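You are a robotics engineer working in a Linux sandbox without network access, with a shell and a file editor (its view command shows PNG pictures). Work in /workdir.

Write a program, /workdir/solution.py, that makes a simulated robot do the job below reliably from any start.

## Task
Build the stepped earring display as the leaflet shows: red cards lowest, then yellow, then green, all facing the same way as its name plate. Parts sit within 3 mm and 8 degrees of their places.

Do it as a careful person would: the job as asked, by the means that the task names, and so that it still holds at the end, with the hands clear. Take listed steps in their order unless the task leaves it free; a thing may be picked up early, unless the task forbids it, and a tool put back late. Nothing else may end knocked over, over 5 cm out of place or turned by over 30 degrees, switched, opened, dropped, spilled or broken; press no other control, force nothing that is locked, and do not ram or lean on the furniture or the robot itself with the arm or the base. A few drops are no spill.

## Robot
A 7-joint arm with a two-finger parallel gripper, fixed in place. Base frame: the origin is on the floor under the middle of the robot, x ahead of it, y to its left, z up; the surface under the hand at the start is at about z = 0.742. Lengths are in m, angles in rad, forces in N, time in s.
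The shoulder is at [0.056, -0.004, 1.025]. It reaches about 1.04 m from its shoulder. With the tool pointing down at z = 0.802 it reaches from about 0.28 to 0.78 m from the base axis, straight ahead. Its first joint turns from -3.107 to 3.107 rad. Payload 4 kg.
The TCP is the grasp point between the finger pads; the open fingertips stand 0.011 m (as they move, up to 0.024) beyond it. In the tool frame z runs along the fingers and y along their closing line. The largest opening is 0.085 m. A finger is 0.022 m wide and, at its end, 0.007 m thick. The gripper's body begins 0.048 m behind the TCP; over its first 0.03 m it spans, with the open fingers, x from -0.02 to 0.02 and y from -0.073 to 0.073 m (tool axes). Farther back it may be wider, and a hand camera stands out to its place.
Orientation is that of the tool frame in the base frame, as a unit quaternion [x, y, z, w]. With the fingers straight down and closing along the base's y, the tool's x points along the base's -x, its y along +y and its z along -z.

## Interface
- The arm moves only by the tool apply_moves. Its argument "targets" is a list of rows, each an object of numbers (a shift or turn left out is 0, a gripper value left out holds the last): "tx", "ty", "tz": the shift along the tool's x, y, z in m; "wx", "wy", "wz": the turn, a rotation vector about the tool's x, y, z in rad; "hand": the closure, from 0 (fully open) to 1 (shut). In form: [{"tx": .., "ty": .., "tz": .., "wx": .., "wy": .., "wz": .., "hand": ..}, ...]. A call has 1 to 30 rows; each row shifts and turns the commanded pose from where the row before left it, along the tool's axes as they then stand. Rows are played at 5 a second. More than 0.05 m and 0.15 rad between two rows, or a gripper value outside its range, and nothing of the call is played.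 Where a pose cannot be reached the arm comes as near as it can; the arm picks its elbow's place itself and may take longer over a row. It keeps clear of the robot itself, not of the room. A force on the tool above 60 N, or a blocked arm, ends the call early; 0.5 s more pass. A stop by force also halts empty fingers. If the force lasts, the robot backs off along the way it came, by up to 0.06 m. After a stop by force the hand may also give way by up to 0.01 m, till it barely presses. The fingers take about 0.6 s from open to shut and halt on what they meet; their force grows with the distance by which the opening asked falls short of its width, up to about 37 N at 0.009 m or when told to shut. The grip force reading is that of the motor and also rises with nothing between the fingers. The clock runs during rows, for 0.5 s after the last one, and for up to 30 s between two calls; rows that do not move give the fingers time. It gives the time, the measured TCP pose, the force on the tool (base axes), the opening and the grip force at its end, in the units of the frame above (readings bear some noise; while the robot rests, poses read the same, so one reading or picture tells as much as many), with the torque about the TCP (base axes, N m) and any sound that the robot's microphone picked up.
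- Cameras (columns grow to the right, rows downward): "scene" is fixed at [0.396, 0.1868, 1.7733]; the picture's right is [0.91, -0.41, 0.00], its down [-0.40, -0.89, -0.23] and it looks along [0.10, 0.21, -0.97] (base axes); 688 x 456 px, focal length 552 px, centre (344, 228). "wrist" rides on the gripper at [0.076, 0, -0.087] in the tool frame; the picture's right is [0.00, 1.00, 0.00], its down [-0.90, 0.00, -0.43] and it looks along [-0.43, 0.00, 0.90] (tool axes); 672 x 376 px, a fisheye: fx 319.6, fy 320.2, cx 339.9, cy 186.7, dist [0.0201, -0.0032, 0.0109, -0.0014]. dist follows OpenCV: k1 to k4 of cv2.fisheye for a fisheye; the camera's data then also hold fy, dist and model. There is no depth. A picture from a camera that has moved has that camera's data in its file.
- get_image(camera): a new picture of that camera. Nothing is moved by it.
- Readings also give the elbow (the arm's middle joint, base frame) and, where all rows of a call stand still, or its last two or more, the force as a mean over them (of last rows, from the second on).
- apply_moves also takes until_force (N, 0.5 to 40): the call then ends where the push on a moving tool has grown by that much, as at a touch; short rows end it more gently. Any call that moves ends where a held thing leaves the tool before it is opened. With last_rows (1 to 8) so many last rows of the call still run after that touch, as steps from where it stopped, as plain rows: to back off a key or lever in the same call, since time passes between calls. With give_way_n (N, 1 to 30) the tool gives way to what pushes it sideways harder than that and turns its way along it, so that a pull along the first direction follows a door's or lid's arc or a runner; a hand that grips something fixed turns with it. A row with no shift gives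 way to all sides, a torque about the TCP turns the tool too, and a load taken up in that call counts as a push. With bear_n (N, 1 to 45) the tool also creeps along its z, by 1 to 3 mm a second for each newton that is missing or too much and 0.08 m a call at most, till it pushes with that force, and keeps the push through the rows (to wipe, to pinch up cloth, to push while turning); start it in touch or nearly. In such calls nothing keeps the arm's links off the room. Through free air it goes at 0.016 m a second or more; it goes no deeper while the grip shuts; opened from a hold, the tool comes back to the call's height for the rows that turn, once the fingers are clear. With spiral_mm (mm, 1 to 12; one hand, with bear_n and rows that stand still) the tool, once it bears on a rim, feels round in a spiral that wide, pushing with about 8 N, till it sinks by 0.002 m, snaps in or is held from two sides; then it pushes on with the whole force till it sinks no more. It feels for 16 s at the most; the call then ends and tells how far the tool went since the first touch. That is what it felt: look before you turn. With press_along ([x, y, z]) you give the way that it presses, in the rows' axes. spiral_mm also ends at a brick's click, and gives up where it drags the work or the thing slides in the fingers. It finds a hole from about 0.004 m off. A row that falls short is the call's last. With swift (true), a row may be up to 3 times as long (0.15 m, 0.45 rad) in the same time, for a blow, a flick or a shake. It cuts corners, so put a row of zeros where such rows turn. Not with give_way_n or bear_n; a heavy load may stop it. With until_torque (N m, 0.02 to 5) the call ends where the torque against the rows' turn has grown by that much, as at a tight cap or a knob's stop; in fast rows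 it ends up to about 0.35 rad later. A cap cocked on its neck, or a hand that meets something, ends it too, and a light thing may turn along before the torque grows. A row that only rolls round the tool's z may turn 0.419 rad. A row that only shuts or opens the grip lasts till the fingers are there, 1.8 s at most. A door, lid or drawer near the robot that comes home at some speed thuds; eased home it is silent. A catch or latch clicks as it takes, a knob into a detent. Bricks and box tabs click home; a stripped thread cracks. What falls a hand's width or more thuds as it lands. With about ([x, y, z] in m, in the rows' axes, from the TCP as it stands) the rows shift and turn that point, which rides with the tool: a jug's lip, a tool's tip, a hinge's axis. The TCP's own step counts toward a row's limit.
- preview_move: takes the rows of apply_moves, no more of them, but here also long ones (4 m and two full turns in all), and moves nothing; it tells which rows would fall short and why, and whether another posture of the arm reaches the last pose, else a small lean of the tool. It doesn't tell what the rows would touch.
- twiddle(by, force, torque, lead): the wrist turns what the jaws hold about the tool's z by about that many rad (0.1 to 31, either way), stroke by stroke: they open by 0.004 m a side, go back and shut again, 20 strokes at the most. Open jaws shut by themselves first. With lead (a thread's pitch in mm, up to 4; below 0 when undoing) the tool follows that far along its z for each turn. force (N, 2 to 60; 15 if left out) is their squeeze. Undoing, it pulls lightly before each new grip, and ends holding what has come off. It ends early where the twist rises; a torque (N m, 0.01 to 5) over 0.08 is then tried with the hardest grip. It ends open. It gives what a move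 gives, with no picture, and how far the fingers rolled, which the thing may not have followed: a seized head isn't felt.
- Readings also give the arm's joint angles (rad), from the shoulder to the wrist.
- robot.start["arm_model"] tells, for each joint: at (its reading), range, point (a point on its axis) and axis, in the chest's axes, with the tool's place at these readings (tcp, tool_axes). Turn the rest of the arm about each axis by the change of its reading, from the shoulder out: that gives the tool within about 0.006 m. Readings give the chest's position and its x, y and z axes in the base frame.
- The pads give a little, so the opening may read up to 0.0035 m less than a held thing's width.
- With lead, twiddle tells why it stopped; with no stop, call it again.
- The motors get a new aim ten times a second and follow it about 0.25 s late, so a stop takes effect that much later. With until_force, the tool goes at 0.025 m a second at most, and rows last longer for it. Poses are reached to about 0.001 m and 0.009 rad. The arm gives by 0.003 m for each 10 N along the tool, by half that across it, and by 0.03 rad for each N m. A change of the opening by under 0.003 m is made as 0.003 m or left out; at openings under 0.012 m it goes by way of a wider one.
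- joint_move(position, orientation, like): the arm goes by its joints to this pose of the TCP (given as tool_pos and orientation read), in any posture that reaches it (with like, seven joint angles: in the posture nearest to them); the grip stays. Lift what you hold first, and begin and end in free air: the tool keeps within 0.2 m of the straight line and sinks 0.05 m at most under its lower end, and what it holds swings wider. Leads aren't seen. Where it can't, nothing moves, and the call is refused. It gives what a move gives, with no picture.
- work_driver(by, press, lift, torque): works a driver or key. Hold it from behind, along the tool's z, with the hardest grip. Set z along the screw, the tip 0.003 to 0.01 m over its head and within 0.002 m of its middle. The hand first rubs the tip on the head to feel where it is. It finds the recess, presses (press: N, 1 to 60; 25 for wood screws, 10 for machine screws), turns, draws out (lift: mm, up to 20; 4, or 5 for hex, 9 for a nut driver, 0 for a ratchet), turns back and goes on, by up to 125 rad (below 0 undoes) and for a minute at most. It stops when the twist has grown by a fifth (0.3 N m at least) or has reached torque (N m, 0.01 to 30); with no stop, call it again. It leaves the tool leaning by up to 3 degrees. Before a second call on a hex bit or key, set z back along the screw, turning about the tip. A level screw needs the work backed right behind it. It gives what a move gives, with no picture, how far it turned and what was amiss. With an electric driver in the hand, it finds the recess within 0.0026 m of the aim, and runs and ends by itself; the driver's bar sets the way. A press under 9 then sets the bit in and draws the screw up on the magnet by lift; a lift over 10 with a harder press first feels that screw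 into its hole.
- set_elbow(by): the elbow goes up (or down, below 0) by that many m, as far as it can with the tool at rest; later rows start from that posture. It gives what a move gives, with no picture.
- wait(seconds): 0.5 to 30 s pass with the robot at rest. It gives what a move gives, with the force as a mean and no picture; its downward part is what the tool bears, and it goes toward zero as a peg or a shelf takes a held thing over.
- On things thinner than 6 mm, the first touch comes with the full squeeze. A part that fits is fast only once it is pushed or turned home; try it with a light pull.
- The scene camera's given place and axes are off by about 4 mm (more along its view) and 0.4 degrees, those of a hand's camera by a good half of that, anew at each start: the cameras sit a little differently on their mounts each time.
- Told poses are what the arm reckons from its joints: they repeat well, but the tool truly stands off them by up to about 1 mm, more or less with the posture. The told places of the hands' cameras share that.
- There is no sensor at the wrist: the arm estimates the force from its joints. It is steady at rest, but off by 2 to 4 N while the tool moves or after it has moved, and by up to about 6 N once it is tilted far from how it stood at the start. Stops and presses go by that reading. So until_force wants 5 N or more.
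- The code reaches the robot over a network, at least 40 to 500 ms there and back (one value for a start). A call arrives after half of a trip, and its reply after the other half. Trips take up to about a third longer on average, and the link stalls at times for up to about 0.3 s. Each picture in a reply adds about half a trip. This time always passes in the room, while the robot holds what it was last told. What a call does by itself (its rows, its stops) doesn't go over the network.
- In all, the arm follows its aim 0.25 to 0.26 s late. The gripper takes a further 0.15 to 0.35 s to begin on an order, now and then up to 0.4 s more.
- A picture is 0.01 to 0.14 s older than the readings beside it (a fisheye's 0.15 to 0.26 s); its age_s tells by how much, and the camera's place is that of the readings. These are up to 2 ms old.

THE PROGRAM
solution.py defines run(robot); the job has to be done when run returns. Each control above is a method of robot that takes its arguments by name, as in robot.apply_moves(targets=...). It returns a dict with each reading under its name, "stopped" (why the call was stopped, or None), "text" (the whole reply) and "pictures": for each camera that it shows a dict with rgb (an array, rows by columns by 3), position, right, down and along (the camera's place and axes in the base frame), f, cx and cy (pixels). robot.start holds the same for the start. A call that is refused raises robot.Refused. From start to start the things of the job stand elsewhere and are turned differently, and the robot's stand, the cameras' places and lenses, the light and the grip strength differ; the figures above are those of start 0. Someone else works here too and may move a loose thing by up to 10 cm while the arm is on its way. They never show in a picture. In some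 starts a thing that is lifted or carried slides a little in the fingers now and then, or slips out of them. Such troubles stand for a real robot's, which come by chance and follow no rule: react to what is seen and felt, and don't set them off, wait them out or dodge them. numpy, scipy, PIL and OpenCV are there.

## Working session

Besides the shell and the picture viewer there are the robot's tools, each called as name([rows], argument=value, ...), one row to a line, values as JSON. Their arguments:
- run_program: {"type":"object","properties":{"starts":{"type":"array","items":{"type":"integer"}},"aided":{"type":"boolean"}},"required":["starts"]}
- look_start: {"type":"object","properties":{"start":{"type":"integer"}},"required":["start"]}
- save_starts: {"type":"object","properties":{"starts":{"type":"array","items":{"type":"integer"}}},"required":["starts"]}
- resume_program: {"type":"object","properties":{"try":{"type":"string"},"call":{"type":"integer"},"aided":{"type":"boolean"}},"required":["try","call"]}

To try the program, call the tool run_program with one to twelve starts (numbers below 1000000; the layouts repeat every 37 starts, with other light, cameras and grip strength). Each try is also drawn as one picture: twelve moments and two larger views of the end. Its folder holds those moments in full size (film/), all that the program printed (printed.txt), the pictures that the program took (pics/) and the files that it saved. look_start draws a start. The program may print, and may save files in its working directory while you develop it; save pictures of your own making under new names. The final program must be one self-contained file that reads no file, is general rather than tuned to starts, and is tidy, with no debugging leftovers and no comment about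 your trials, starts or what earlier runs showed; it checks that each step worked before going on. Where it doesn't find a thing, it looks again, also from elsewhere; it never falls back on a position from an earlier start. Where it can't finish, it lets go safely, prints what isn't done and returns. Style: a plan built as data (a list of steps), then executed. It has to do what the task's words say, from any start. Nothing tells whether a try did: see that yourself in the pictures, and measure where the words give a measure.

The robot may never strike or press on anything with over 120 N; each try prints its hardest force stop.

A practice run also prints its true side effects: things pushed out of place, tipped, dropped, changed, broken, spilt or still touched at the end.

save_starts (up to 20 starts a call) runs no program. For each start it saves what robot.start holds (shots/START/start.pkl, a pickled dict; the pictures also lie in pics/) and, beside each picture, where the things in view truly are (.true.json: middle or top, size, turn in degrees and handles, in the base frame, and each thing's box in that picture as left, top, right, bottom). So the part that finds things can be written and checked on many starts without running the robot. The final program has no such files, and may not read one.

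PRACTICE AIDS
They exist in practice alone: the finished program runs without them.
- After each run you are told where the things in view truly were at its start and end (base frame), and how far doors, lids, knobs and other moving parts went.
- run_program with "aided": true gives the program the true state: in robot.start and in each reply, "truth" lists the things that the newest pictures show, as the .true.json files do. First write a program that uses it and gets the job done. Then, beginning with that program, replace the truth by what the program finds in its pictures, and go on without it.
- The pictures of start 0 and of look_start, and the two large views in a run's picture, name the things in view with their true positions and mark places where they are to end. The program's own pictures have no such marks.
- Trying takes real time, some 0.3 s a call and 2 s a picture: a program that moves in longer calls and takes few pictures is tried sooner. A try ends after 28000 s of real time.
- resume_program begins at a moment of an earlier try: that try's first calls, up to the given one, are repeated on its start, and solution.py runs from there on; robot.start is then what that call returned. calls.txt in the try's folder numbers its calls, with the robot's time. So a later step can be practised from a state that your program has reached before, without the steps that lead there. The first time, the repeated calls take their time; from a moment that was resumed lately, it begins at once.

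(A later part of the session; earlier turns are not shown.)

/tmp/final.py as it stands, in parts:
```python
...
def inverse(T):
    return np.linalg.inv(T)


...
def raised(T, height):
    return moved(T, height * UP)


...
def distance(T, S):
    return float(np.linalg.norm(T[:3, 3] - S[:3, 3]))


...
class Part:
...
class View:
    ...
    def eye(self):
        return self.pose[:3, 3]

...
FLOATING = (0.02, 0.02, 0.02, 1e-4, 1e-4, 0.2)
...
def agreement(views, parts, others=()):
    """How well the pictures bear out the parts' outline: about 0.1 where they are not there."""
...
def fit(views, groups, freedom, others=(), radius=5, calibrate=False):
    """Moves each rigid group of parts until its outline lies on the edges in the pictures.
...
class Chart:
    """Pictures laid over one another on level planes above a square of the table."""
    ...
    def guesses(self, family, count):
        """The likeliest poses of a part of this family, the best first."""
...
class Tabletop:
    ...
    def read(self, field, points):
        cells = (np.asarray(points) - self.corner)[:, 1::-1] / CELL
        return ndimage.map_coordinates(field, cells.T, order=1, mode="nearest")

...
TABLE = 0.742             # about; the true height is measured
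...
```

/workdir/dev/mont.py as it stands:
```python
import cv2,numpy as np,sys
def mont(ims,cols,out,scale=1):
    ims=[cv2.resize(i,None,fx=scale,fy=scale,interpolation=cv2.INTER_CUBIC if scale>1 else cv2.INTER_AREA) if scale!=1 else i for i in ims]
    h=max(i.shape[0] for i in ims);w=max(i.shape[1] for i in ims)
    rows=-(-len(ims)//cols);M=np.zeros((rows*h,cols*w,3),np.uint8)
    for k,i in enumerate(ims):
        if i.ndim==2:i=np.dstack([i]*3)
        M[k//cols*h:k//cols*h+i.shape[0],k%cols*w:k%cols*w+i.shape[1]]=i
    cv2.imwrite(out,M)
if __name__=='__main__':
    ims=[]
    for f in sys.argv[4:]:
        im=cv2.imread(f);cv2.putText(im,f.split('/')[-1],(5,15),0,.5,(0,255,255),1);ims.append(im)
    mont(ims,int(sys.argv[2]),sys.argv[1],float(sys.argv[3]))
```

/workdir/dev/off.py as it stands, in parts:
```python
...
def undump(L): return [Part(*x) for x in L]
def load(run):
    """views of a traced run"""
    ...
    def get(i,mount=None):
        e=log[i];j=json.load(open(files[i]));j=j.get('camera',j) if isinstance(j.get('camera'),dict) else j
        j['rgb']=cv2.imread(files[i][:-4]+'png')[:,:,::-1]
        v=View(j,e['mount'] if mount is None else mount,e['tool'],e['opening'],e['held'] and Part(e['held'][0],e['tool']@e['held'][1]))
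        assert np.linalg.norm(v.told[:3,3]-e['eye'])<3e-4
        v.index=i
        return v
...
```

View /workdir/pics/m1.png

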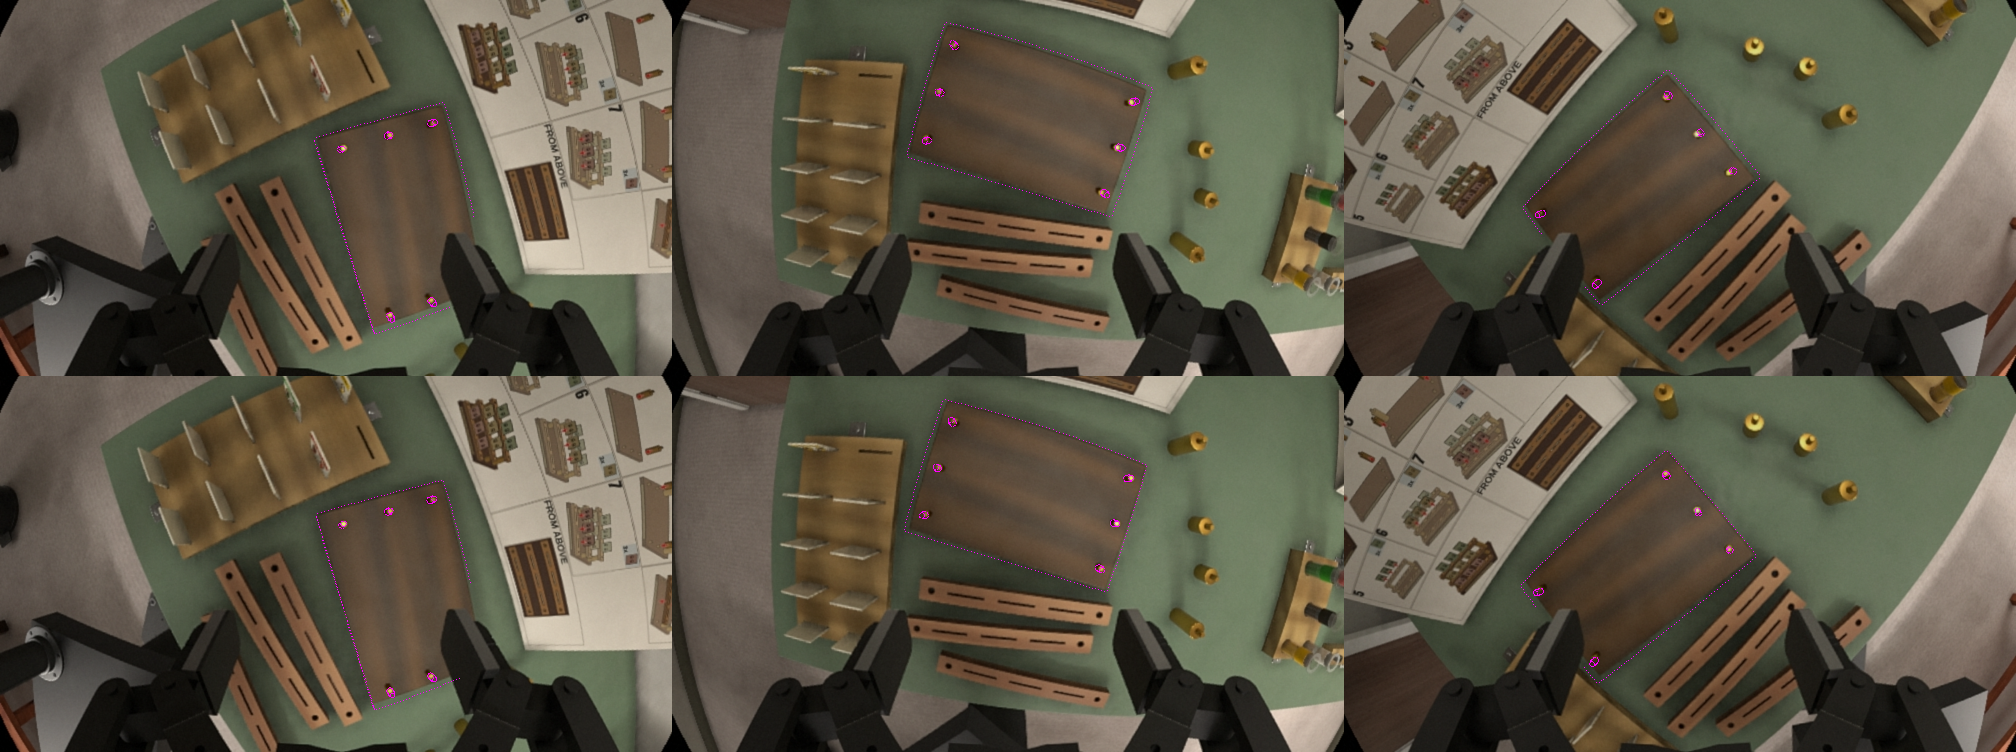

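```bash
cd /workdir; cat > dev/s328c.py <<'E'
exec(open('/workdir/dev/off.py').read())
for d in sorted(glob.glob('runs/0*_start*')):
    run=os.path.basename(d)
    if run[:3] not in('043','046','050','062','063') or not os.path.exists(d+'/log.pkl'): continue
    try: log,get=load(run);views=[get(i,np.eye(4)) for i in range(3)]
    except Exception as e: print(run,'skip');continue
    e=log[min(16,len(log)-1)];true=undump(e['built'])[0]
    g=Chart(views,np.array([*views[1].eye[:2],TABLE]),0.4).guesses('base',1)[0]
    out=[]
    for h in (-0.016,-0.008,0,0.008,0.016):
        for v in views: v.pose=v.told
        base=Part('base',raised(g,h));fit(views,[[base]],FLOATING,radius=8,calibrate=True)
        m=inverse(e['mount'])@inverse(views[0].told)@views[0].pose
        out.append('%.2f %4.1f %2.0f %2.0f'%(agreement(views,[base]),distance(base.pose,true.pose)*1e3,np.linalg.norm(m[:3,3])*1e3,Rotation.from_matrix(m[:3,:3]).magnitude()*1e3))
    print(run[-3:],'%.0f'%(distance(g,true.pose)*1e3),' | '.join(out),flush=True)
E
python3 dev/s328c.py
```

```text
114 13 0.67  2.8  2  1 | 0.67  1.5  1  3 | 0.42 12.6 20 17 | 0.34 15.1 33 39 | 0.30 13.5 16 35
116 2 0.51  5.2  7 21 | 0.54  4.6  4 16 | 0.67  3.9  3  9 | 0.69  2.4  3  3 | 0.63  3.6  7 14
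117 3 0.53  4.2  8 20 | 0.74  2.6  2  2 | 0.75  2.8  2  1 | 0.75  3.0  2  2 | 0.39  5.4 12 12
118 5 0.39 12.0  9 31 | 0.64  5.3  7 16 | 0.74  1.1  2  2 | 0.74  1.8  2  3 | 0.63  8.3  5 20
119 4 0.68  2.2  3  4 | 0.69  0.6  1  3 | 0.68  1.1  2  7 | 0.38  3.1 16 45 | 0.27 27.1 45 105
124 11 0.79  0.5  1  1 | 0.79  0.5  1  1 | 0.76  0.7  7 14 | 0.40  9.9 25 39 | 0.30 30.1  7 24
128 2 0.69  4.7  1 22 | 0.72  2.9  2  9 | 0.73  1.3  1  2 | 0.59  1.3 12 32 | 0.34  5.7 16 53
135 3 0.53 20.4 29 27 | 0.71  7.5 10 16 | 0.77  4.3  4  3 | 0.77  2.9  2  1 | 0.73  4.8  9  7
137 12 0.74  1.6  1  3 | 0.74  1.5  1  3 | 0.54  3.1 12 38 | 0.39  9.5 12 66 | 0.32 47.9 26  5
138 7 0.55  6.8  4 13 | 0.70  1.9  2  7 | 0.70  1.3  1  2 | 0.46 12.5 19 36 | 0.37  2.4 17 40
139 10 0.78  2.8  3  7 | 0.78  4.4  4  4 | 0.78  4.7  5  6 | 0.68  4.7  9 14 | 0.50  6.8 11 11
140 7 0.52  8.5 13 36 | 0.74  2.1  1  5 | 0.74  2.6  2  5 | 0.59  3.2 10 28 | 0.36  8.4 13 58
151 5 0.43 20.8 23 53 | 0.48 15.8 17 43 | 0.65  2.5  1  2 | 0.65  2.8  1  3 | 0.64  4.0  4  6
153 7 0.61  3.4  3 15 | 0.62  2.7  1 12 | 0.61  5.8  6 23 | 0.32  6.8 12 18 | 0.26  7.3 22 50
154 5 0.67  1.1  2  3 | 0.67  1.0  1  3 | 0.67  0.9  1  3 | 0.49  7.0 10 39 | 0.35 11.8 11 69
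155 3 0.35 14.3  3 18 | 0.61  2.8  6 20 | 0.71  1.2  1  5 | 0.71  0.9  1  4 | 0.55  4.0  8 27
156 3 0.44 10.6  5 26 | 0.70  2.1  3  3 | 0.70  1.2  2  3 | 0.50  3.8 14 52 | 0.33 26.3 43 64
165 3 0.43  4.7 13 28 | 0.67  1.7  2  6 | 0.68  3.5  3  2 | 0.67  3.5  2  5 | 0.36  9.3  9 54
166 14 0.69  0.6  2  1 | 0.68  2.3  4  6 | 0.51  9.3 14 16 | 0.43 11.8 25 25 | 0.39 16.0 36 47
170 3 0.46 15.0 25 39 | 0.60 11.1 17 43 | 0.80  1.0  1  5 | 0.80  0.9  1  6 | 0.80  1.0  1  3
171 12 0.72  3.0  4  5 | 0.73  3.4  4  2 | 0.73  3.4  4  2 | 0.48 10.0  8 35 | 0.33  2.4 20 45
172 9 0.77  1.9  2  3 | 0.78  0.9  1  3 | 0.70  4.0  5 26 | 0.48 10.8  7 27 | 0.44 17.2 21 84
174 4 0.66  2.0  6 10 | 0.75  0.3  1  5 | 0.75  0.5  1  4 | 0.75  0.5  1  4 | 0.41  4.2 13 11
188 4 0.51  9.5 16 18 | 0.70  2.4  1  3 | 0.70  2.1  1  3 | 0.70  1.4  2  4 | 0.40 20.5 31  8
190 11 0.62  4.2  3  8 | 0.64  1.1  1  2 | 0.45  9.2 10 38 | 0.35 16.4  4 30 | 0.27 19.9 18 122
191 2 0.50 10.7  8 36 | 0.72  1.4  2  4 | 0.73  2.2  2  9 | 0.73  2.3  2  9 | 0.73  3.3  4 16
192 6 0.33 25.7 12 41 | 0.71  3.3  4  7 | 0.72  2.1  3  5 | 0.72  1.4  2  4 | 0.49  8.7  3 24
198 5 0.30 16.5 11 39 | 0.53  5.1  3  6 | 0.64  2.4  1  5 | 0.64  3.0  2  5 | 0.34  9.2 14 71
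202 1 0.58  3.7 10 37 | 0.75  6.7  8 12 | 0.81  2.5  1  1 | 0.81  2.6  1  1 | 0.51  8.0  7 39
207 16 0.76  1.1  1  3 | 0.76  1.0  1  3 | 0.47  9.7 18 11 | 0.46  8.7 24 23 | 0.38 24.2 24 97
209 13 0.74  2.1  2  3 | 0.75  1.9  1  1 | 0.56  9.2  9 49 | 0.59 12.2 16 37 | 0.48  3.4 24 49
212 4 0.54  7.1  5 39 | 0.68  1.1  2  7 | 0.68  1.9  2  6 | 0.63  5.7  1 20 | 0.35 19.3  6 22
214 5 0.57  9.2 13 29 | 0.60  7.7 10 27 | 0.72  3.4  2  8 | 0.72  3.1  2  4 | 0.47  9.8  7 43
217 1 0.52  2.1 10 21 | 0.73  2.2  2  4 | 0.73  2.5  2  2 | 0.73  1.8  2  3 | 0.45 13.3 11 68
220 13 0.73  2.4  3  3 | 0.73  1.8  2  4 | 0.61  4.7  9 28 | 0.43 17.2 27 60 | 0.37 35.9 52 28
260 14 0.74  1.4  1  4 | 0.74  1.5  1  3 | 0.60  6.1  9 35 | 0.42 19.7  4 16 | 0.36 29.0 11 71
263 4 0.58  2.6  9 18 | 0.68  3.4  2  6 | 0.74  0.8  1  4 | 0.59  9.8 10 29 | 0.33  7.6 10 54
266 6 0.64  6.4  8 16 | 0.70  2.2  2  4 | 0.70  1.9  2  3 | 0.46 12.8  8 18 | 0.41 33.6 16 26
269 5 0.74  0.8  1  4 | 0.74  0.5  1  4 | 0.74  0.5  0  2 | 0.55  3.2 13 23 | 0.45 10.3 24 25
272 11 0.70  2.0  2  5 | 0.70  2.5  2  4 | 0.70  3.0  2  4 | 0.45  9.1 11 41 | 0.33  5.6 15 48
275 3 0.45 15.9 25 44 | 0.54  6.3  9 26 | 0.70  2.2  2  5 | 0.71  2.2  2  6 | 0.62  4.1 11 24
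278 2 0.44 11.7 18 43 | 0.71  2.7  1  4 | 0.71  2.9  2  6 | 0.71  3.0  2  6 | 0.41 22.5 31 22
281 12 0.78  2.4  2 11 | 0.78  2.4  2 11 | 0.64  1.2 10 22 | 0.56 18.0 24 27 | 0.49  9.1 26 28
284 6 0.69  4.2  3 12 | 0.73  1.3  1  7 | 0.73  1.2  1  7 | 0.72  0.9  3  9 | 0.36 30.1 16 29
287 6 0.74  3.4  3  6 | 0.75  2.6  2  1 | 0.75  1.8  2  1 | 0.49 18.7 24 27 | 0.37  7.8 20 52
290 10 0.76  1.7  2  7 | 0.76  1.8  2  7 | 0.62  2.8  9 24 | 0.49 16.0 20 39 | 0.40 19.2 12 21
293 12 0.67  2.2  2  6 | 0.67  2.2  2  5 | 0.54 12.4 19 15 | 0.42 21.5 30 27 | 0.39 12.3 26 36
298 3 0.48  5.2 11 31 | 0.64  7.3  9 20 | 0.70  2.8  3  3 | 0.70  2.3  2  1 | 0.46 14.0 22 27
301 12 0.71  2.3  2  4 | 0.71  2.2  2  5 | 0.52  6.9 14 42 | 0.44  4.9 14 41 | 0.33 16.9 18 89
304 13 0.72  2.4  2  3 | 0.72  2.2  1  2 | 0.44  8.6 10 38 | 0.35  9.5 14 71 | 0.29 29.4 52 96
307 8 0.42 16.1 31 30 | 0.57 10.7 11 40 | 0.75  1.9  2  3 | 0.75  1.9  2  3 | 0.75  2.0  2  3
310 7 0.67  2.8  5 10 | 0.68  2.5  4  5 | 0.57  4.6 11 16 | 0.42  6.7 14 50 | 0.39 14.5 18 89
313 6 0.60  4.6  7  7 | 0.72  1.1  2  8 | 0.72  1.1  2  7 | 0.72  1.0  2  6 | 0.38 14.8 10 33
316 6 0.30 16.5  4 79 | 0.51  4.2  6 30 | 0.69  0.5  1  4 | 0.69  0.6  1  4 | 0.54 10.5 11 37
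319 4 0.34 11.7  9 31 | 0.55  6.4  3 22 | 0.67  2.6  2  4 | 0.68  2.8  2  2 | 0.43  5.2 12 43
322 11 0.66  6.5  4 25 | 0.72  3.2  2  2 | 0.72  3.1  2  2 | 0.36 13.1 15 53 | 0.33 13.2 15 21
325 15 0.76  2.8  2  3 | 0.76  3.0  2  3 | 0.76  3.0  2  3 | 0.45 10.8  7 37 | 0.40  9.6 12 47
328 44 0.66 35.0 31 39 | 0.66 35.5 31 36 | 0.39 37.6 23 70 | 0.27 29.9 11 33 | 0.21 71.2 40 60
331 3 0.53  5.4 17 29 | 0.62 10.2 11 31 | 0.73  2.8  3  8 | 0.73  2.5  2  6 | 0.58  1.9  7 16
```

```bash
cd /workdir; cat src/80_builder*
```

```text
# ---------------------------------------------------------------- handling

TRAVEL = 0.165            # the empty hand crosses the table at this height
TOUCH = 8.0               # N
SEATING_TOUCH = 7.0
FIRM_TOUCH = 12.0
HOME = 0.004              # a part that stops lower than this over its seat is in
TOLERANCE = 0.003
ATTEMPTS = 6
MOVES = 30                # how many are made on a fallen part in one attempt
IN_PLACE = {"post": 0.35, "card": 0.42, "rail": 0.68}       # the agreement of a part that is in its seat
LONGEST_PULL = 0.043      # the display is never drawn farther than this

# The tries at seating a part: how far aside it is aimed along the seat's x and y, whether it is
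# felt in by a spiral, and whether its place in the fingers is measured anew after a miss.
Trial = namedtuple("Trial", "x y spiral then_sound", defaults=(0, 0, False, False))
PIN_TRIALS = (Trial(), Trial(), Trial(spiral=True), Trial(spiral=True), Trial(spiral=True))
CARD_TRIALS = (Trial(), Trial(), Trial(x=0.0009), Trial(x=-0.0009), Trial(y=0.0006), Trial(y=-0.0006, then_sound=True),
               Trial(x=0.0018), Trial(x=-0.0018), Trial(spiral=True, then_sound=True), Trial(spiral=True))
def mm(values): return np.round(np.asarray(values) * 1000, 1)  # DEBUG
def rel(T, S): return mm(np.concatenate(difference(inverse(S) @ T, np.eye(4))))  # DEBUG


class Builder:
    """Carries out the steps of the plan."""

    def __init__(self, robot):
        self.bench = Bench(robot)
        self.arm = self.bench.arm
        self.fitted = {}            # the parts of the display by their places
        self.pulled = False
        self.held_for_seat = False  # whether the held part was taken in a way in which it can be seated
        self.hopeless = Counter()   # how often it has not worked to pick up a fallen part, by kind

    def survey(self):
        if not self.bench.top:
            self.bench.survey()
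        print("mount", rel(self.bench.mount, np.eye(4)), "table %.4f" % self.bench.table, len(self.bench.loose))  # DEBUG

    # moving about

    def headroom(self, tool):
        """How far the tool has to rise from a pose to pass over things; a load is kept low."""
        bench = self.bench
        points = apply(tool, hand_skin(0.0))
        if not bench.held:
            return bench.table + TRAVEL - points[:, 2].min()
        points = np.vstack([points[::7], apply(tool @ bench.held.pose, skin(bench.held.kind))])
        over_things = np.minimum(bench.top.from_things(points), bench.top.from_holder(points)) < 0.01
        floor = bench.table + np.where(over_things, 0.08, 0.02)
        for part in bench.others():
            top = apply(part.pose, skin(part.kind))[:, 2].max()
            level = np.column_stack([points[:, :2], np.full(len(points), part.middle[2])])
            near = part.shape.solids[0].gap(apply(inverse(part.pose), level)) < 0.045
            floor[near] = np.maximum(floor[near], top)
        return float((floor + 0.018 - points[:, 2]).max())

    def travel(self, goal, **how):
        """Goes up, across and down to goal, or as near to it as the arm reaches."""
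        arm = self.arm
        across = [arm.aim, *arm.arc(arm.aim, goal)]
        heights = np.array([T[2, 3] + max(0.0, self.headroom(T)) for T in across])
        heights = np.minimum(np.maximum.accumulate(heights), np.maximum.accumulate(heights[::-1])[::-1])
        across = [raised(T, z - T[2, 3]) for T, z in zip(across, ndimage.maximum_filter1d(heights, 3))]
        up, down = ([raised(T, height) for height in np.arange(0, high[2, 3] - T[2, 3] - 0.001, 0.035)]
                    for T, high in ((arm.aim, across[0]), (goal, across[-1])))
        over, down = ([arm.within_reach(T) for T in path] for path in (up[1:] + across, down[::-1]))
        if not (self.bench.held and down):
            arm.follow(over + down, rest=2, **how)
        elif arm.follow(over, **how) or arm.follow(down, step=0.01, rest=2, touch=FIRM_TOUCH):
            arm.follow([arm.within_reach(raised(arm.aim, by)) for by in (0.02, 0.04)], step=0.005, rest=2)
            self.feel_grip()
            raise Trouble("the part has met something on its way down")

    def high_view(self, tool, target, **how):
        """A picture of a target from travelling height, with the tool turned as given."""
        over = pose(target, tool[:3, :3]) @ shift(x=-0.055, z=-0.09)
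        self.travel(over @ shift(z=max(0.0, self.headroom(over)) / min(over[2, 2], -0.5)), **how)
        return self.bench.snap()

    def close_view(self, tool, **how):
        self.travel(tool, **how)
        return self.bench.snap()

    def rise(self):
        """Lifts the hand clear of everything, and brings a twisted arm back into its easy posture."""
        arm, top = self.arm, self.bench.table + 0.28
        place = [*(arm.shoulder + 0.48 * arm.outward(arm.aim[:3, 3]))[:2], top]
        stances = [tool_pose(place, arm.bearing(place) + share * arm.roll(arm.aim)) for share in (0.7, 0, -0.5)]
        try:
            lifts = np.arange(0.01, top - arm.aim[2, 3], 0.02)
            arm.follow([arm.within_reach(raised(arm.aim, by)) for by in lifts], rest=1)
        except FellShort:
            with suppress(FellShort):
                arm.swing(stances[0])
        for stance, move in itertools.product(stances, (arm.swing, arm.unfold)):
            if arm.is_twisted:
                print("UNFOLD", move.__name__, arm.reading["joint angles"])  # DEBUG
                with suppress(FellShort):
                    move(stance)
        if not self.bench.held:
            arm.set_opening(WIDEST)

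    # the display

    def bearers(self, kind, place):
        """The posts or the rail on which a part is to sit."""
        family = {"rail": "post", "card": "rail"}.get(SHAPES[kind].family)
        return [part for part in self.bench.built if part.shape.family == family
                and abs(apply(inverse(self.bench.base.pose), part.middle)[1] - place[1]) < 0.01]

    def seat(self, kind, place):
        """The pose in which a part sits at its place, going by the parts that bear it."""
        base, bearers = self.bench.base, self.bearers(kind, place)
        if not bearers:
            return base.pose @ shift(*place)
        if kind == "rail":
            ends = [post.middle for post in bearers]
        else:
            ends = apply(bearers[0].pose, [(-PIN_X, 0, 0), (PIN_X, 0, 0)])
        left, right = sorted(apply(inverse(base.pose), ends), key=lambda end: end[0])
        line_of_row = pose((*(left + right)[:2] / 2, place[2]), (0, 0, np.arctan2(*(right - left)[1::-1])))
        return base.pose @ line_of_row @ shift(x=place[0])

    def follow_display(self, views):
        """Measures where the display stands now."""
        bench = self.bench
        before = bench.base.pose
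        fit(views, [bench.built], LEVEL, bench.loose)
        print("  display", rel(bench.base.pose, before), "%.2f" % agreement(views, bench.built, bench.loose))  # DEBUG
        if agreement(views[-1:], bench.built, bench.loose) < 0.35:
            carry(bench.built, before)
            raise Trouble("the display is not where it was")

    def follow_part(self, views, part):
        """Measures where a part stands now."""
        if part in self.bench.built:
            return self.follow_display(views)
        others = self.bench.others(part)
        before = part.pose  # DEBUG
        fit(views, [[part]], SLIDING if part.slotted or len(views) == 1 else LEVEL, others)
        print("  part", views[-1].index, rel(part.pose, before), "%.2f" % agreement(views[-1:], [part], others))  # DEBUG
        if agreement(views[-1:], [part], others) < 0.3:
            raise Trouble(f"the {part.kind} is not where it was")

    def feel_grip(self):
        """Reads from the opening whether the part is still held, or a post only by its pin."""
        held, opening = self.bench.held, self.arm.opening
        if not 0.0007 < opening < width_between(held, np.eye(4)) + 0.008:
            raise Dropped(f"the {held.kind} has slipped out of the fingers")
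        if held.shape.family == "post" and opening < POST_RADIUS:
            pad = apply(inverse(held.pose), finger_boxes(opening)[0].skin(0.004))
            lowest = pad[np.hypot(*pad[:, :2].T) < POST_RADIUS, 2].min(initial=held.shape.height)
            held.pose = held.pose @ shift(z=lowest - held.shape.height)

    def follow_held(self, view):
        """Measures how the part lies in the fingers. A card shows only edge-on and is measured by touch."""
        held = self.bench.held
        self.feel_grip()
        if held.shape.family != "card":
            view.held.pose = view.tool @ held.pose
            before = view.held.pose  # DEBUG
            fit_in_hand(view, view.held)
            print("  held", view.index, rel(view.held.pose, before), "%.2f" % agreement([view], [view.held]), mm(self.arm.opening), "SLID" * (distance(view.held.pose, before) > 0.001))  # DEBUG
            held.pose = inverse(view.tool) @ view.held.pose

    # taking a part

    def approach(self, part, grasp):
        """Brings the open fingers round a part. Gives its pose as the grasp sees it."""
        arm = self.arm
        hold, stance = inverse(grasp.origin) @ grasp.pick, inverse(part.pose) @ grasp.origin
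        print(" take cost %.1f pitch %.0f lean %.1f %.1f" % (grasp.cost, np.degrees(np.arcsin(hold[2, 0])), np.degrees(tilt(grasp.origin)), np.degrees(tilt(grasp.seat))))  # DEBUG
        views = [self.high_view(grasp.pick, part.middle, opening=0.06)]
        self.follow_part(views, part)
        above = skin(part.kind)[:, 2].max() + 0.012 - apply(hold, hand_skin(0.0))[:, 2].min()
        views.append(self.close_view(part.pose @ stance @ shift(z=above) @ hold))
        self.follow_part(views, part)
        origin = part.pose @ stance
        arm.follow([arm.within_reach(origin @ shift(z=above) @ hold)], rest=2, opening=grasp.opening)
        if arm.follow([origin @ shift(z=0.02) @ hold, origin @ hold], step=0.005, touch=TOUCH):
            raise ShutIn(f"the fingers have met something beside the {part.kind}")
        return origin

    def reach_for(self, part, grasp):
        """Brings the open fingers round a fallen part, along their own direction."""
        self.travel(grasp.pick @ shift(z=-0.035), opening=grasp.opening)
        if self.arm.follow([grasp.pick @ shift(z=-0.025), grasp.pick], step=0.004, touch=TOUCH):
            self.arm.go(self.arm.aim @ shift(z=-0.03), step=0.01)
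            raise Trouble(f"the fingers have met something beside the {part.kind}")
        return grasp.origin

    def shut_on(self, part, planned):
        """Shuts the fingers, which draws a part to their middle. Gives it in the tool's frame."""
        arm, width = self.arm, width_between(part, planned)
        arm.set_opening(0)
        print("  shut", mm(arm.opening), mm(width), arm.reading["ft_force"])  # DEBUG
        if abs(arm.opening - width) > min(0.004, 0.7 * width):
            self.let_go(-arm.tool[:3, 2])
            raise Trouble(f"the fingers have missed the {part.kind}")
        held = Part(part.kind, pose((inverse(arm.tool) @ part.pose)[:3, 3], (inverse(planned) @ part.pose)[:3, :3]))
        return Part(part.kind, shift(y=-held.middle[1]) @ held.pose)

    def grip(self, part, grasp):
        origin = self.reach_for(part, grasp) if part in self.bench.lost else self.approach(part, grasp)
        return self.shut_on(Part(part.kind, origin), origin @ inverse(grasp.origin) @ grasp.pick)

    def take(self, part, grasp):
        bench, arm = self.bench, self.arm
        bench.held, self.held_for_seat = self.grip(part, grasp), grasp.put is not None
        if part.slotted and part in bench.loose:
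            bench.vacant.append(levelled(part.pose))
        self.strike_off(part)
        across = grasp.pick[:3, 1]
        arm.shift_by(0.02 * unit(UP - 0.9 * across[2] * across), step=0.005, rest=2)
        self.follow_held(bench.snap())

    def strike_off(self, part):
        """Forgets where a part was."""
        for parts in (self.bench.built, self.bench.loose, self.bench.lost):
            if part in parts:
                parts.remove(part)
        self.fitted = {place: other for place, other in self.fitted.items() if other is not part}

    def let_go(self, axis):
        """Opens the fingers and draws them off along an axis."""
        arm = self.arm
        self.bench.lose_held()
        arm.set_opening(arm.opening + LET_GO)
        arm.follow([arm.within_reach(moved(arm.aim, height * axis)) for height in (0.02, 0.05)], step=0.01, rest=2)

    # a part that has fallen

    def touch_down(self, tool):
        """Carries the held part to about a pose and lowers it there until it rests on the table."""
        self.travel(raised(tool, 0.06))
        if not self.arm.go(raised(tool, 0.015), step=0.004, touch=TOUCH):
            self.arm.go(raised(tool, -0.008), step=0.002, touch=5.0)
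        print("  touched", mm(self.arm.tool[2, 3] - tool[2, 3]))  # DEBUG

    def turn_over(self):
        """Stands the held rail on its end, turns it by its top until the slots face the hand, and takes it again."""
        bench, arm = self.bench, self.arm
        low, high, top = plan_turn_over(bench)
        rail = Part("rail", low @ bench.held.pose)
        angle = wrap(np.arctan2(*-low[1::-1, 2]) - np.arctan2(*rail.pose[1::-1, 2]))
        first = moved(top, spin=-angle * (angle * arm.roll(top) > 0) * UP)
        last = moved(first, spin=angle * UP)
        print("  over", mm(low[:3, 3]), "%.1f %.1f %.1f" % (arm.roll(low), arm.roll(first), arm.roll(last)))  # DEBUG
        self.touch_down(low)
        arm.set_opening(ROUND_RAIL)
        arm.follow([high, top, *arm.arc(top, first)], step=0.02, rest=2)
        bench.held = self.shut_on(rail, first)
        arm.follow([*(raised(T, 0.004) for T in (first, *arm.arc(first, last))), last], step=0.002, rest=2)
        rail.pose = last @ bench.held.pose
        arm.set_opening(ROUND_RAIL)
        arm.follow([*arm.arc(last, top), high, low], step=0.02, rest=2)
        bench.held = self.shut_on(rail, low)
        arm.shift_by(0.02 * UP, step=0.005)

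    def set_down(self):
        """Puts the held part on a free spot of the table, a rail with its slots up if there is room to turn it."""
        self.feel_grip()
        if self.bench.held.kind == "rail" and self.bench.held.pose[2, 2] > -0.5:
            with suppress(ShutIn):
                self.turn_over()
        tool = plan_set_down(self.bench)
        print("  set down", mm(tool[:3, 3]), tool[2, :3], (tool @ self.bench.held.pose)[2, :3])  # DEBUG
        self.touch_down(tool)
        self.let_go(-tool[:3, 2])
        self.rise()

    def measure_at_edge(self, views, card):
        """Measures a card that lies flat on the table, and the table's edge beside it."""
        top, others = self.bench.top, self.bench.others()
        half, normal = shift(z=CARD_HEIGHT / 2), card.pose[:3, 1] * np.sign(card.pose[2, 1])
        lying = moved(card.pose @ half, (self.bench.table + 0.0012 - card.middle[2]) * UP, np.cross(normal, UP))
< truncated lines 278-435 >
...kind} cannot be taken off")
            self.take(part, grasp)

        bench = self.bench
        print("APART", self.arm.reading["t"])  # DEBUG
        for place, card in self.cards():
            if rail in self.bearers(card.kind, place):
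                take_for(card, bench.vacant)
                self.stow()
        take_for(rail, [rail.pose])
        self.set_down()
        self.recover(bench.lost[-1], None)

    # seating it

    def height_over(self, seat):
        arm = self.arm  # DEBUG
        print("  down", rel(arm.tool @ self.bench.held.pose, seat), arm.reading["ft_force"], arm.reading["moment"])  # DEBUG
        return (inverse(seat) @ self.arm.tool @ self.bench.held.pose)[2, 3]

    def press_home(self, seat, spiral):
        """Lowers the held part into its seat until it touches. Tells how high over it that is."""
        arm, held = self.arm, self.bench.held
        axis, depth = seat[:3, 2], held.shape.depth
        home = pose(arm.tool[:3, 3] + difference(seat, arm.tool @ held.pose)[0], arm.aim[:3, :3])
        heights = [depth + 0.007, depth + 0.005, *np.arange(depth + 0.0035, -0.008, -0.0012)]
        arm.follow([moved(home, height * axis) for height in heights], step=0.004, touch=SEATING_TOUCH)
        height = self.height_over(seat)
        if spiral and HOME < height < depth + HOME:
            arm.feel_in(-axis)
            height = self.height_over(seat)
        return height

    def sound(self, seat):
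        """Sets the held card on the rail in front of its slot, to find how far it has slid."""
        arm, held = self.arm, self.bench.held
        start = arm.aim
        beside = moved(start, -0.006 * seat[:3, 1])
        if arm.follow([beside, raised(beside, -0.03)], step=0.002, touch=TOUCH):
            slide = (arm.tool @ held.pose)[2, 3] - seat[2, 3] - SLOT_DEPTH
            print("  SLID by touch", mm(slide))  # DEBUG
            held.pose, start = held.pose @ shift(z=-slide), raised(start, slide)
        arm.follow([raised(arm.aim, 0.01), arm.within_reach(start)], step=0.005, rest=2)

    def insert(self, seat, measure):
        """Puts the held part into a seat and lets go. measure gives the seat's pose anew from a picture."""
        bench, arm, held = self.bench, self.arm, self.bench.held
        self.feel_grip()
        is_card = held.shape.family == "card"
        option = best_option(bench, held.shape, seat, inverse(held.pose), (LET_GO,), bench.others())
        if option.tool is None:
            raise Trouble(f"the seat of the {held.kind} is out of reach")
        stance = inverse(seat) @ option.frame
        hover = stance @ shift(z=held.shape.depth + (0.016 if is_card else 0.01))
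        view = self.high_view(option.tool, seat[:3, 3])
        self.follow_held(view)
        self.travel(measure(view) @ hover @ inverse(held.pose))
        for trial in CARD_TRIALS if is_card else PIN_TRIALS:
            view = bench.snap()
            self.follow_held(view)
            seat = measure(view)
            height = self.press_home(seat @ shift(trial.x, trial.y) @ stance, trial.spiral)
            if height < HOME + 0.0015 * (is_card and trial.spiral):
                return self.let_go((seat @ stance)[:3, 2])
            arm.follow([arm.within_reach(seat @ hover @ shift(z=z) @ inverse(held.pose)) for z in (-0.008, 0.008, 0)],
                       step=0.005, rest=2)
            if is_card and (trial.then_sound or height > SLOT_DEPTH + 0.003):
                self.sound(seat)
        raise Trouble(f"the {held.kind} does not go into its seat")

    def put(self, kind, place):
        def measure(view):
            self.follow_display([view])
            if SHAPES[kind].family == "card":
                fit([view], [self.bearers(kind, place)], IN_SEAT, self.bench.others(), radius=2)
            return self.seat(kind, place)

        self.insert(self.seat(kind, place), measure)

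    def confirm(self, kind, place, views):
        """Whether a part of this kind is in its seat; if so it joins the display."""
        bench = self.bench
        fit(views, [bench.built], LEVEL, bench.loose)
        part = Part(kind, self.seat(kind, place), slotted=SHAPES[kind].family == "card")
        if part.slotted:
            fit(views, [self.bearers(kind, place)], IN_SEAT, [part, *bench.others()], radius=2)
            part.pose = self.seat(kind, place)
            fit_in_slot(views, part, bench.others())
        else:
            fit(views, [[part]], IN_SEAT, bench.others(), radius=3)
        nominal = bench.base.pose @ shift(*place)  # DEBUG
        print(" PLACED", views[-1].index, rel(part.pose @ shift(z=part.shape.height / 2), nominal @ shift(z=part.shape.height / 2)), "%.2f %.2f" % (agreement(views, [part], bench.others()), agreement(views[-1:], [part], bench.others())))  # DEBUG
        if agreement(views, [part], bench.others()) < IN_PLACE[part.shape.family]:
            return False
        bench.built.append(part)
        bench.forget_found()
        self.fitted[place] = part
        return True

    def fetch(self, kind, seat):
        """Takes a part for a seat: a fallen one first, and of the rails the nearest, to make room at the base."""
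        bench = self.bench
        if bench.strays(kind) and (self.hopeless[kind] < 3 or not any(part.kind == kind for part in bench.loose)):
            self.hopeless[kind] += 1
            self.recover(bench.strays(kind)[-1], seat)
            self.hopeless[kind] = 0
        if not bench.held:
            plans = [(part, plan_grasp(bench, part, seat)) for part in bench.loose if part.kind == kind]
            plans = [(part, grasp) for part, grasp in plans if grasp.cost < np.inf]
            if not plans:
                raise Trouble(f"no {kind} is found within reach")
            weight = 150 * (kind == "rail")
            part, grasp = min(plans, key=lambda plan: plan[1].cost + weight * bench.base.gap([plan[0].middle]))
            try:
                self.take(part, grasp)
            except ShutIn:
                if kind == "rail":
                    self.drag_clear(part)
                raise

    def views_of_seat(self, kind, seat):
        """Pictures of a part that has just been let go, from close by and from above."""
        aside = -0.055 * np.sign(seat[:3, 1] @ self.arm.outward(seat[:3, 3])) * (SHAPES[kind].family == "card")
        return [self.bench.snap(), self.high_view(self.arm.aim, apply(seat, (0, aside, 0)), opening=0.06)]

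    def audit(self, views):
        """Measures the fitted rails and cards anew. One that is not in its seat counts as lost again."""
        bench = self.bench
        for place, part in self.fitted.items():
            if part.slotted:
                part.pose = self.seat(part.kind, place)
                fit_in_slot(views, part, bench.others(part))
            elif part.kind == "rail":
                fit(views, [[part]], IN_SEAT, bench.built, radius=2)
        print("  audit", *["%.2f" % agreement(views, [part], bench.others(part)) for part in self.fitted.values()])  # DEBUG
        for part in list(self.fitted.values())[::-1]:
            if part.shape.family != "post" and agreement(views, [part], bench.others(part)) < 0.4:
                print("GONE", part.kind)  # DEBUG
                self.strike_off(part)
                bench.lost.append(Part(part.kind, part.pose))

    def is_ready_for(self, kind, place):
        """Whether the parts are there that come before this one."""
        if SHAPES[kind].family == "card":
            return [part.kind for part in self.bench.built].count("rail") == KIT["rail"]
        return kind != "rail" or place[2] == BOARD or len(self.bearers(kind, place)) == 2

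    def try_to_fit(self, kind, place, attempt):
        """One attempt at a part. After the first, the empty hand looks the whole table over anew."""
        bench = self.bench
        if bench.held and (bench.held.kind != kind or not self.held_for_seat or attempt % 3 == 2):
            self.put_aside()
        if bench.held:
            if self.arm.is_twisted:
                self.rise()
            bench.find_display([self.high_view(self.arm.aim, bench.base.middle)])
        elif attempt:
            self.rise()
            views = bench.look_again(attempt)
            self.audit(views)
            if self.is_ready_for(kind, place) and self.confirm(kind, place, views):
                return
            bench.take_stock(views)
        if not bench.held and self.is_ready_for(kind, place):
            self.fetch(kind, self.seat(kind, place))
        if not self.is_ready_for(kind, place):
            return self.withdraw()
        self.put(kind, place)
        if not self.confirm(kind, place, self.views_of_seat(kind, self.seat(kind, place))):
            raise Trouble(f"the {kind} is not seen in its seat")

    def fit_part(self, kind, place):
        print(*[kind, np.array(place), self.arm.reading["t"]] * (place not in self.fitted and self.is_ready_for(kind, place)))  # DEBUG
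        for attempt in range(ATTEMPTS):
            if place not in self.fitted and self.is_ready_for(kind, place):
                try:
                    self.try_to_fit(kind, place, attempt)
                except SETBACKS as trouble:
                    self.note(trouble)
        if place not in self.fitted:
            ready = self.is_ready_for(kind, place)
            raise Trouble("every attempt has failed" if ready else "an earlier part is missing")

    def note(self, trouble):
        print(f"Noticed: {trouble}.")
        print(*__import__("traceback").format_exception(trouble)[-3:] * (not isinstance(trouble, Trouble)), end="")  # DEBUG
        if isinstance(trouble, Dropped):
            self.bench.lose_held()

    def draw_nearer(self):
        """Where the far row is at the end of the arm's reach, pulls the display closer by its rail."""
        bench, arm = self.bench, self.arm
        corners = apply(bench.base.pose, [(x * SLOT_PITCH, y * ROW_PITCH, 0.14) for x in (-1, 1) for y in (-1, 1)])
        short = max(np.linalg.norm(arm.wrist(tool_pose(corner, 0))) for corner in corners) + 0.015 - arm.span
        cards = [part for part in bench.loose if part.slotted]
        rail = bench.built[-1]
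        if short < 0.008 or rail.kind != "rail" or not cards or self.pulled or bench.held:
            return
        along_holder = unit(np.median([card.pose[:3, 1] for card in cards], axis=0))
        off_holder = unit((rail.middle - cards[0].middle) * [1, 1, 0])
        way = unit(0.08 * off_holder - np.sign(along_holder @ arm.outward(rail.middle)) * along_holder)
        outline = apply(bench.base.pose, skin("base"))
        room = min([1.0, *(part.gap(outline + 0.04 * way) for part in bench.loose if not part.slotted)]) + 0.025
        pull = min(1.2 * short, LONGEST_PULL, room) * way
        print("pull", mm(short), mm(room), mm(pull))  # DEBUG
        grasp = plan_grasp(bench, rail, moved(rail.pose, pull))
        if grasp.cost == np.inf:
            return
        self.grip(rail, grasp)
        start, self.pulled = arm.tool, True
        arm.shift_by(pull, step=0.004, touch=15.0)
        print("pulled", mm(difference(arm.tool, start)[0]), arm.reading["ft_force"], arm.reading["stopped"])  # DEBUG
        arm.shift_by(-0.0012 * way, rest=1)
        carry(bench.built, moved(bench.base.pose, difference(arm.tool, start)[0] * [1, 1, 0]))
        self.let_go(UP)
        views = [bench.snap(), self.high_view(arm.aim, bench.base.middle, opening=0.06)]
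        self.follow_display(views)
        fit(views, [[rail]], IN_SEAT, bench.others(), radius=2)

    # finishing

    def inspect(self):
        """Measures the display from close by."""
        bench = self.bench
        self.withdraw()
        views = bench.look(bench.frame_at(bench.base.middle), CLOSE_UP)
        bench.find_display(views)
        self.audit(views)
        for place, card in self.fitted.items():  # DEBUG
            print("CHECK", card.kind, rel(card.pose @ shift(z=card.shape.height / 2), bench.base.pose @ shift(*place) @ shift(z=card.shape.height / 2)), "%.2f" % agreement(views, [card], bench.others(card)))  # DEBUG
        print("LEAN", *["%.0f" % (1000 * tilt(card.pose)) for _, card in self.cards()], "| off", *["%.1f" % (1000 * self.offset(place)) for place, _ in self.cards()])  # DEBUG

    def cards(self):
        return [(place, part) for place, part in self.fitted.items() if part.slotted]

    def offset(self, place):
        """How far the middle of a fitted part is from where it belongs."""
        part = self.fitted[place]
        return np.linalg.norm(part.middle - apply(self.bench.base.pose, place + part.shape.height / 2 * UP))

    def set_upright(self, place, card):
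        """Shuts the fingers loosely round the top of a leaning card, right over its foot."""
        seat = self.seat(card.kind, place)
        card.pose = seat @ shift(y=-0.0007 * np.sign(card.pose[:3, 2] @ seat[:3, 1]), z=0.004)
        grasp = plan_grasp(self.bench, card, card.pose, spares=(0.022,), pivot=CARD_HEIGHT - 0.011)
        if grasp.cost == np.inf:
            raise Trouble(f"a leaning {card.kind} is out of reach")
        self.approach(card, grasp)
        self.arm.set_opening(card.shape.width + 0.001 + 0.014 * tilt(grasp.origin))
        print("  caged", mm(self.arm.opening), [p for p, _ in self.cards()].index(place), self.arm.reading["ft_force"])  # DEBUG
        self.let_go(grasp.origin[:3, 2])

    def straighten(self):
        for _ in range(ATTEMPTS):
            self.inspect()
            leaning = [(place, card) for place, card in self.cards()
                       if tilt(card.pose) > 0.07 or tilt(card.pose) > 0.03 and self.offset(place) > 0.7 * TOLERANCE]
            if not leaning:
                return
            for place, card in leaning:
                try:
                    self.set_upright(place, card)
                except Trouble as trouble:
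                    self.note(trouble)
                    self.rise()

    def check(self):
        self.inspect()
        faults = [f"a {part.kind} is off its place" for place, part in self.fitted.items()
                  if self.offset(place) > TOLERANCE or tilt(part.pose) > np.radians(8)]
        kinds = [part.kind for part in self.fitted.values()]
        faults += [f"a {kind} is missing" for kind in KIT if kinds.count(kind) < KIT[kind]]
        if faults:
            raise Trouble(", ".join(faults))

    def put_aside(self):
        """Frees the hand: a card goes back into the holder if it can, anything else onto the table."""
        if self.bench.held.shape.family == "card" and self.held_for_seat and self.bench.vacant:
            self.held_for_seat = False
            self.stow()
        else:
            self.set_down()

    def withdraw(self):
        """Puts down what is still held, and takes the hand clear."""
        if self.arm.is_twisted:
            self.rise()
        if self.bench.held:
            self.put_aside()
        self.rise()
```

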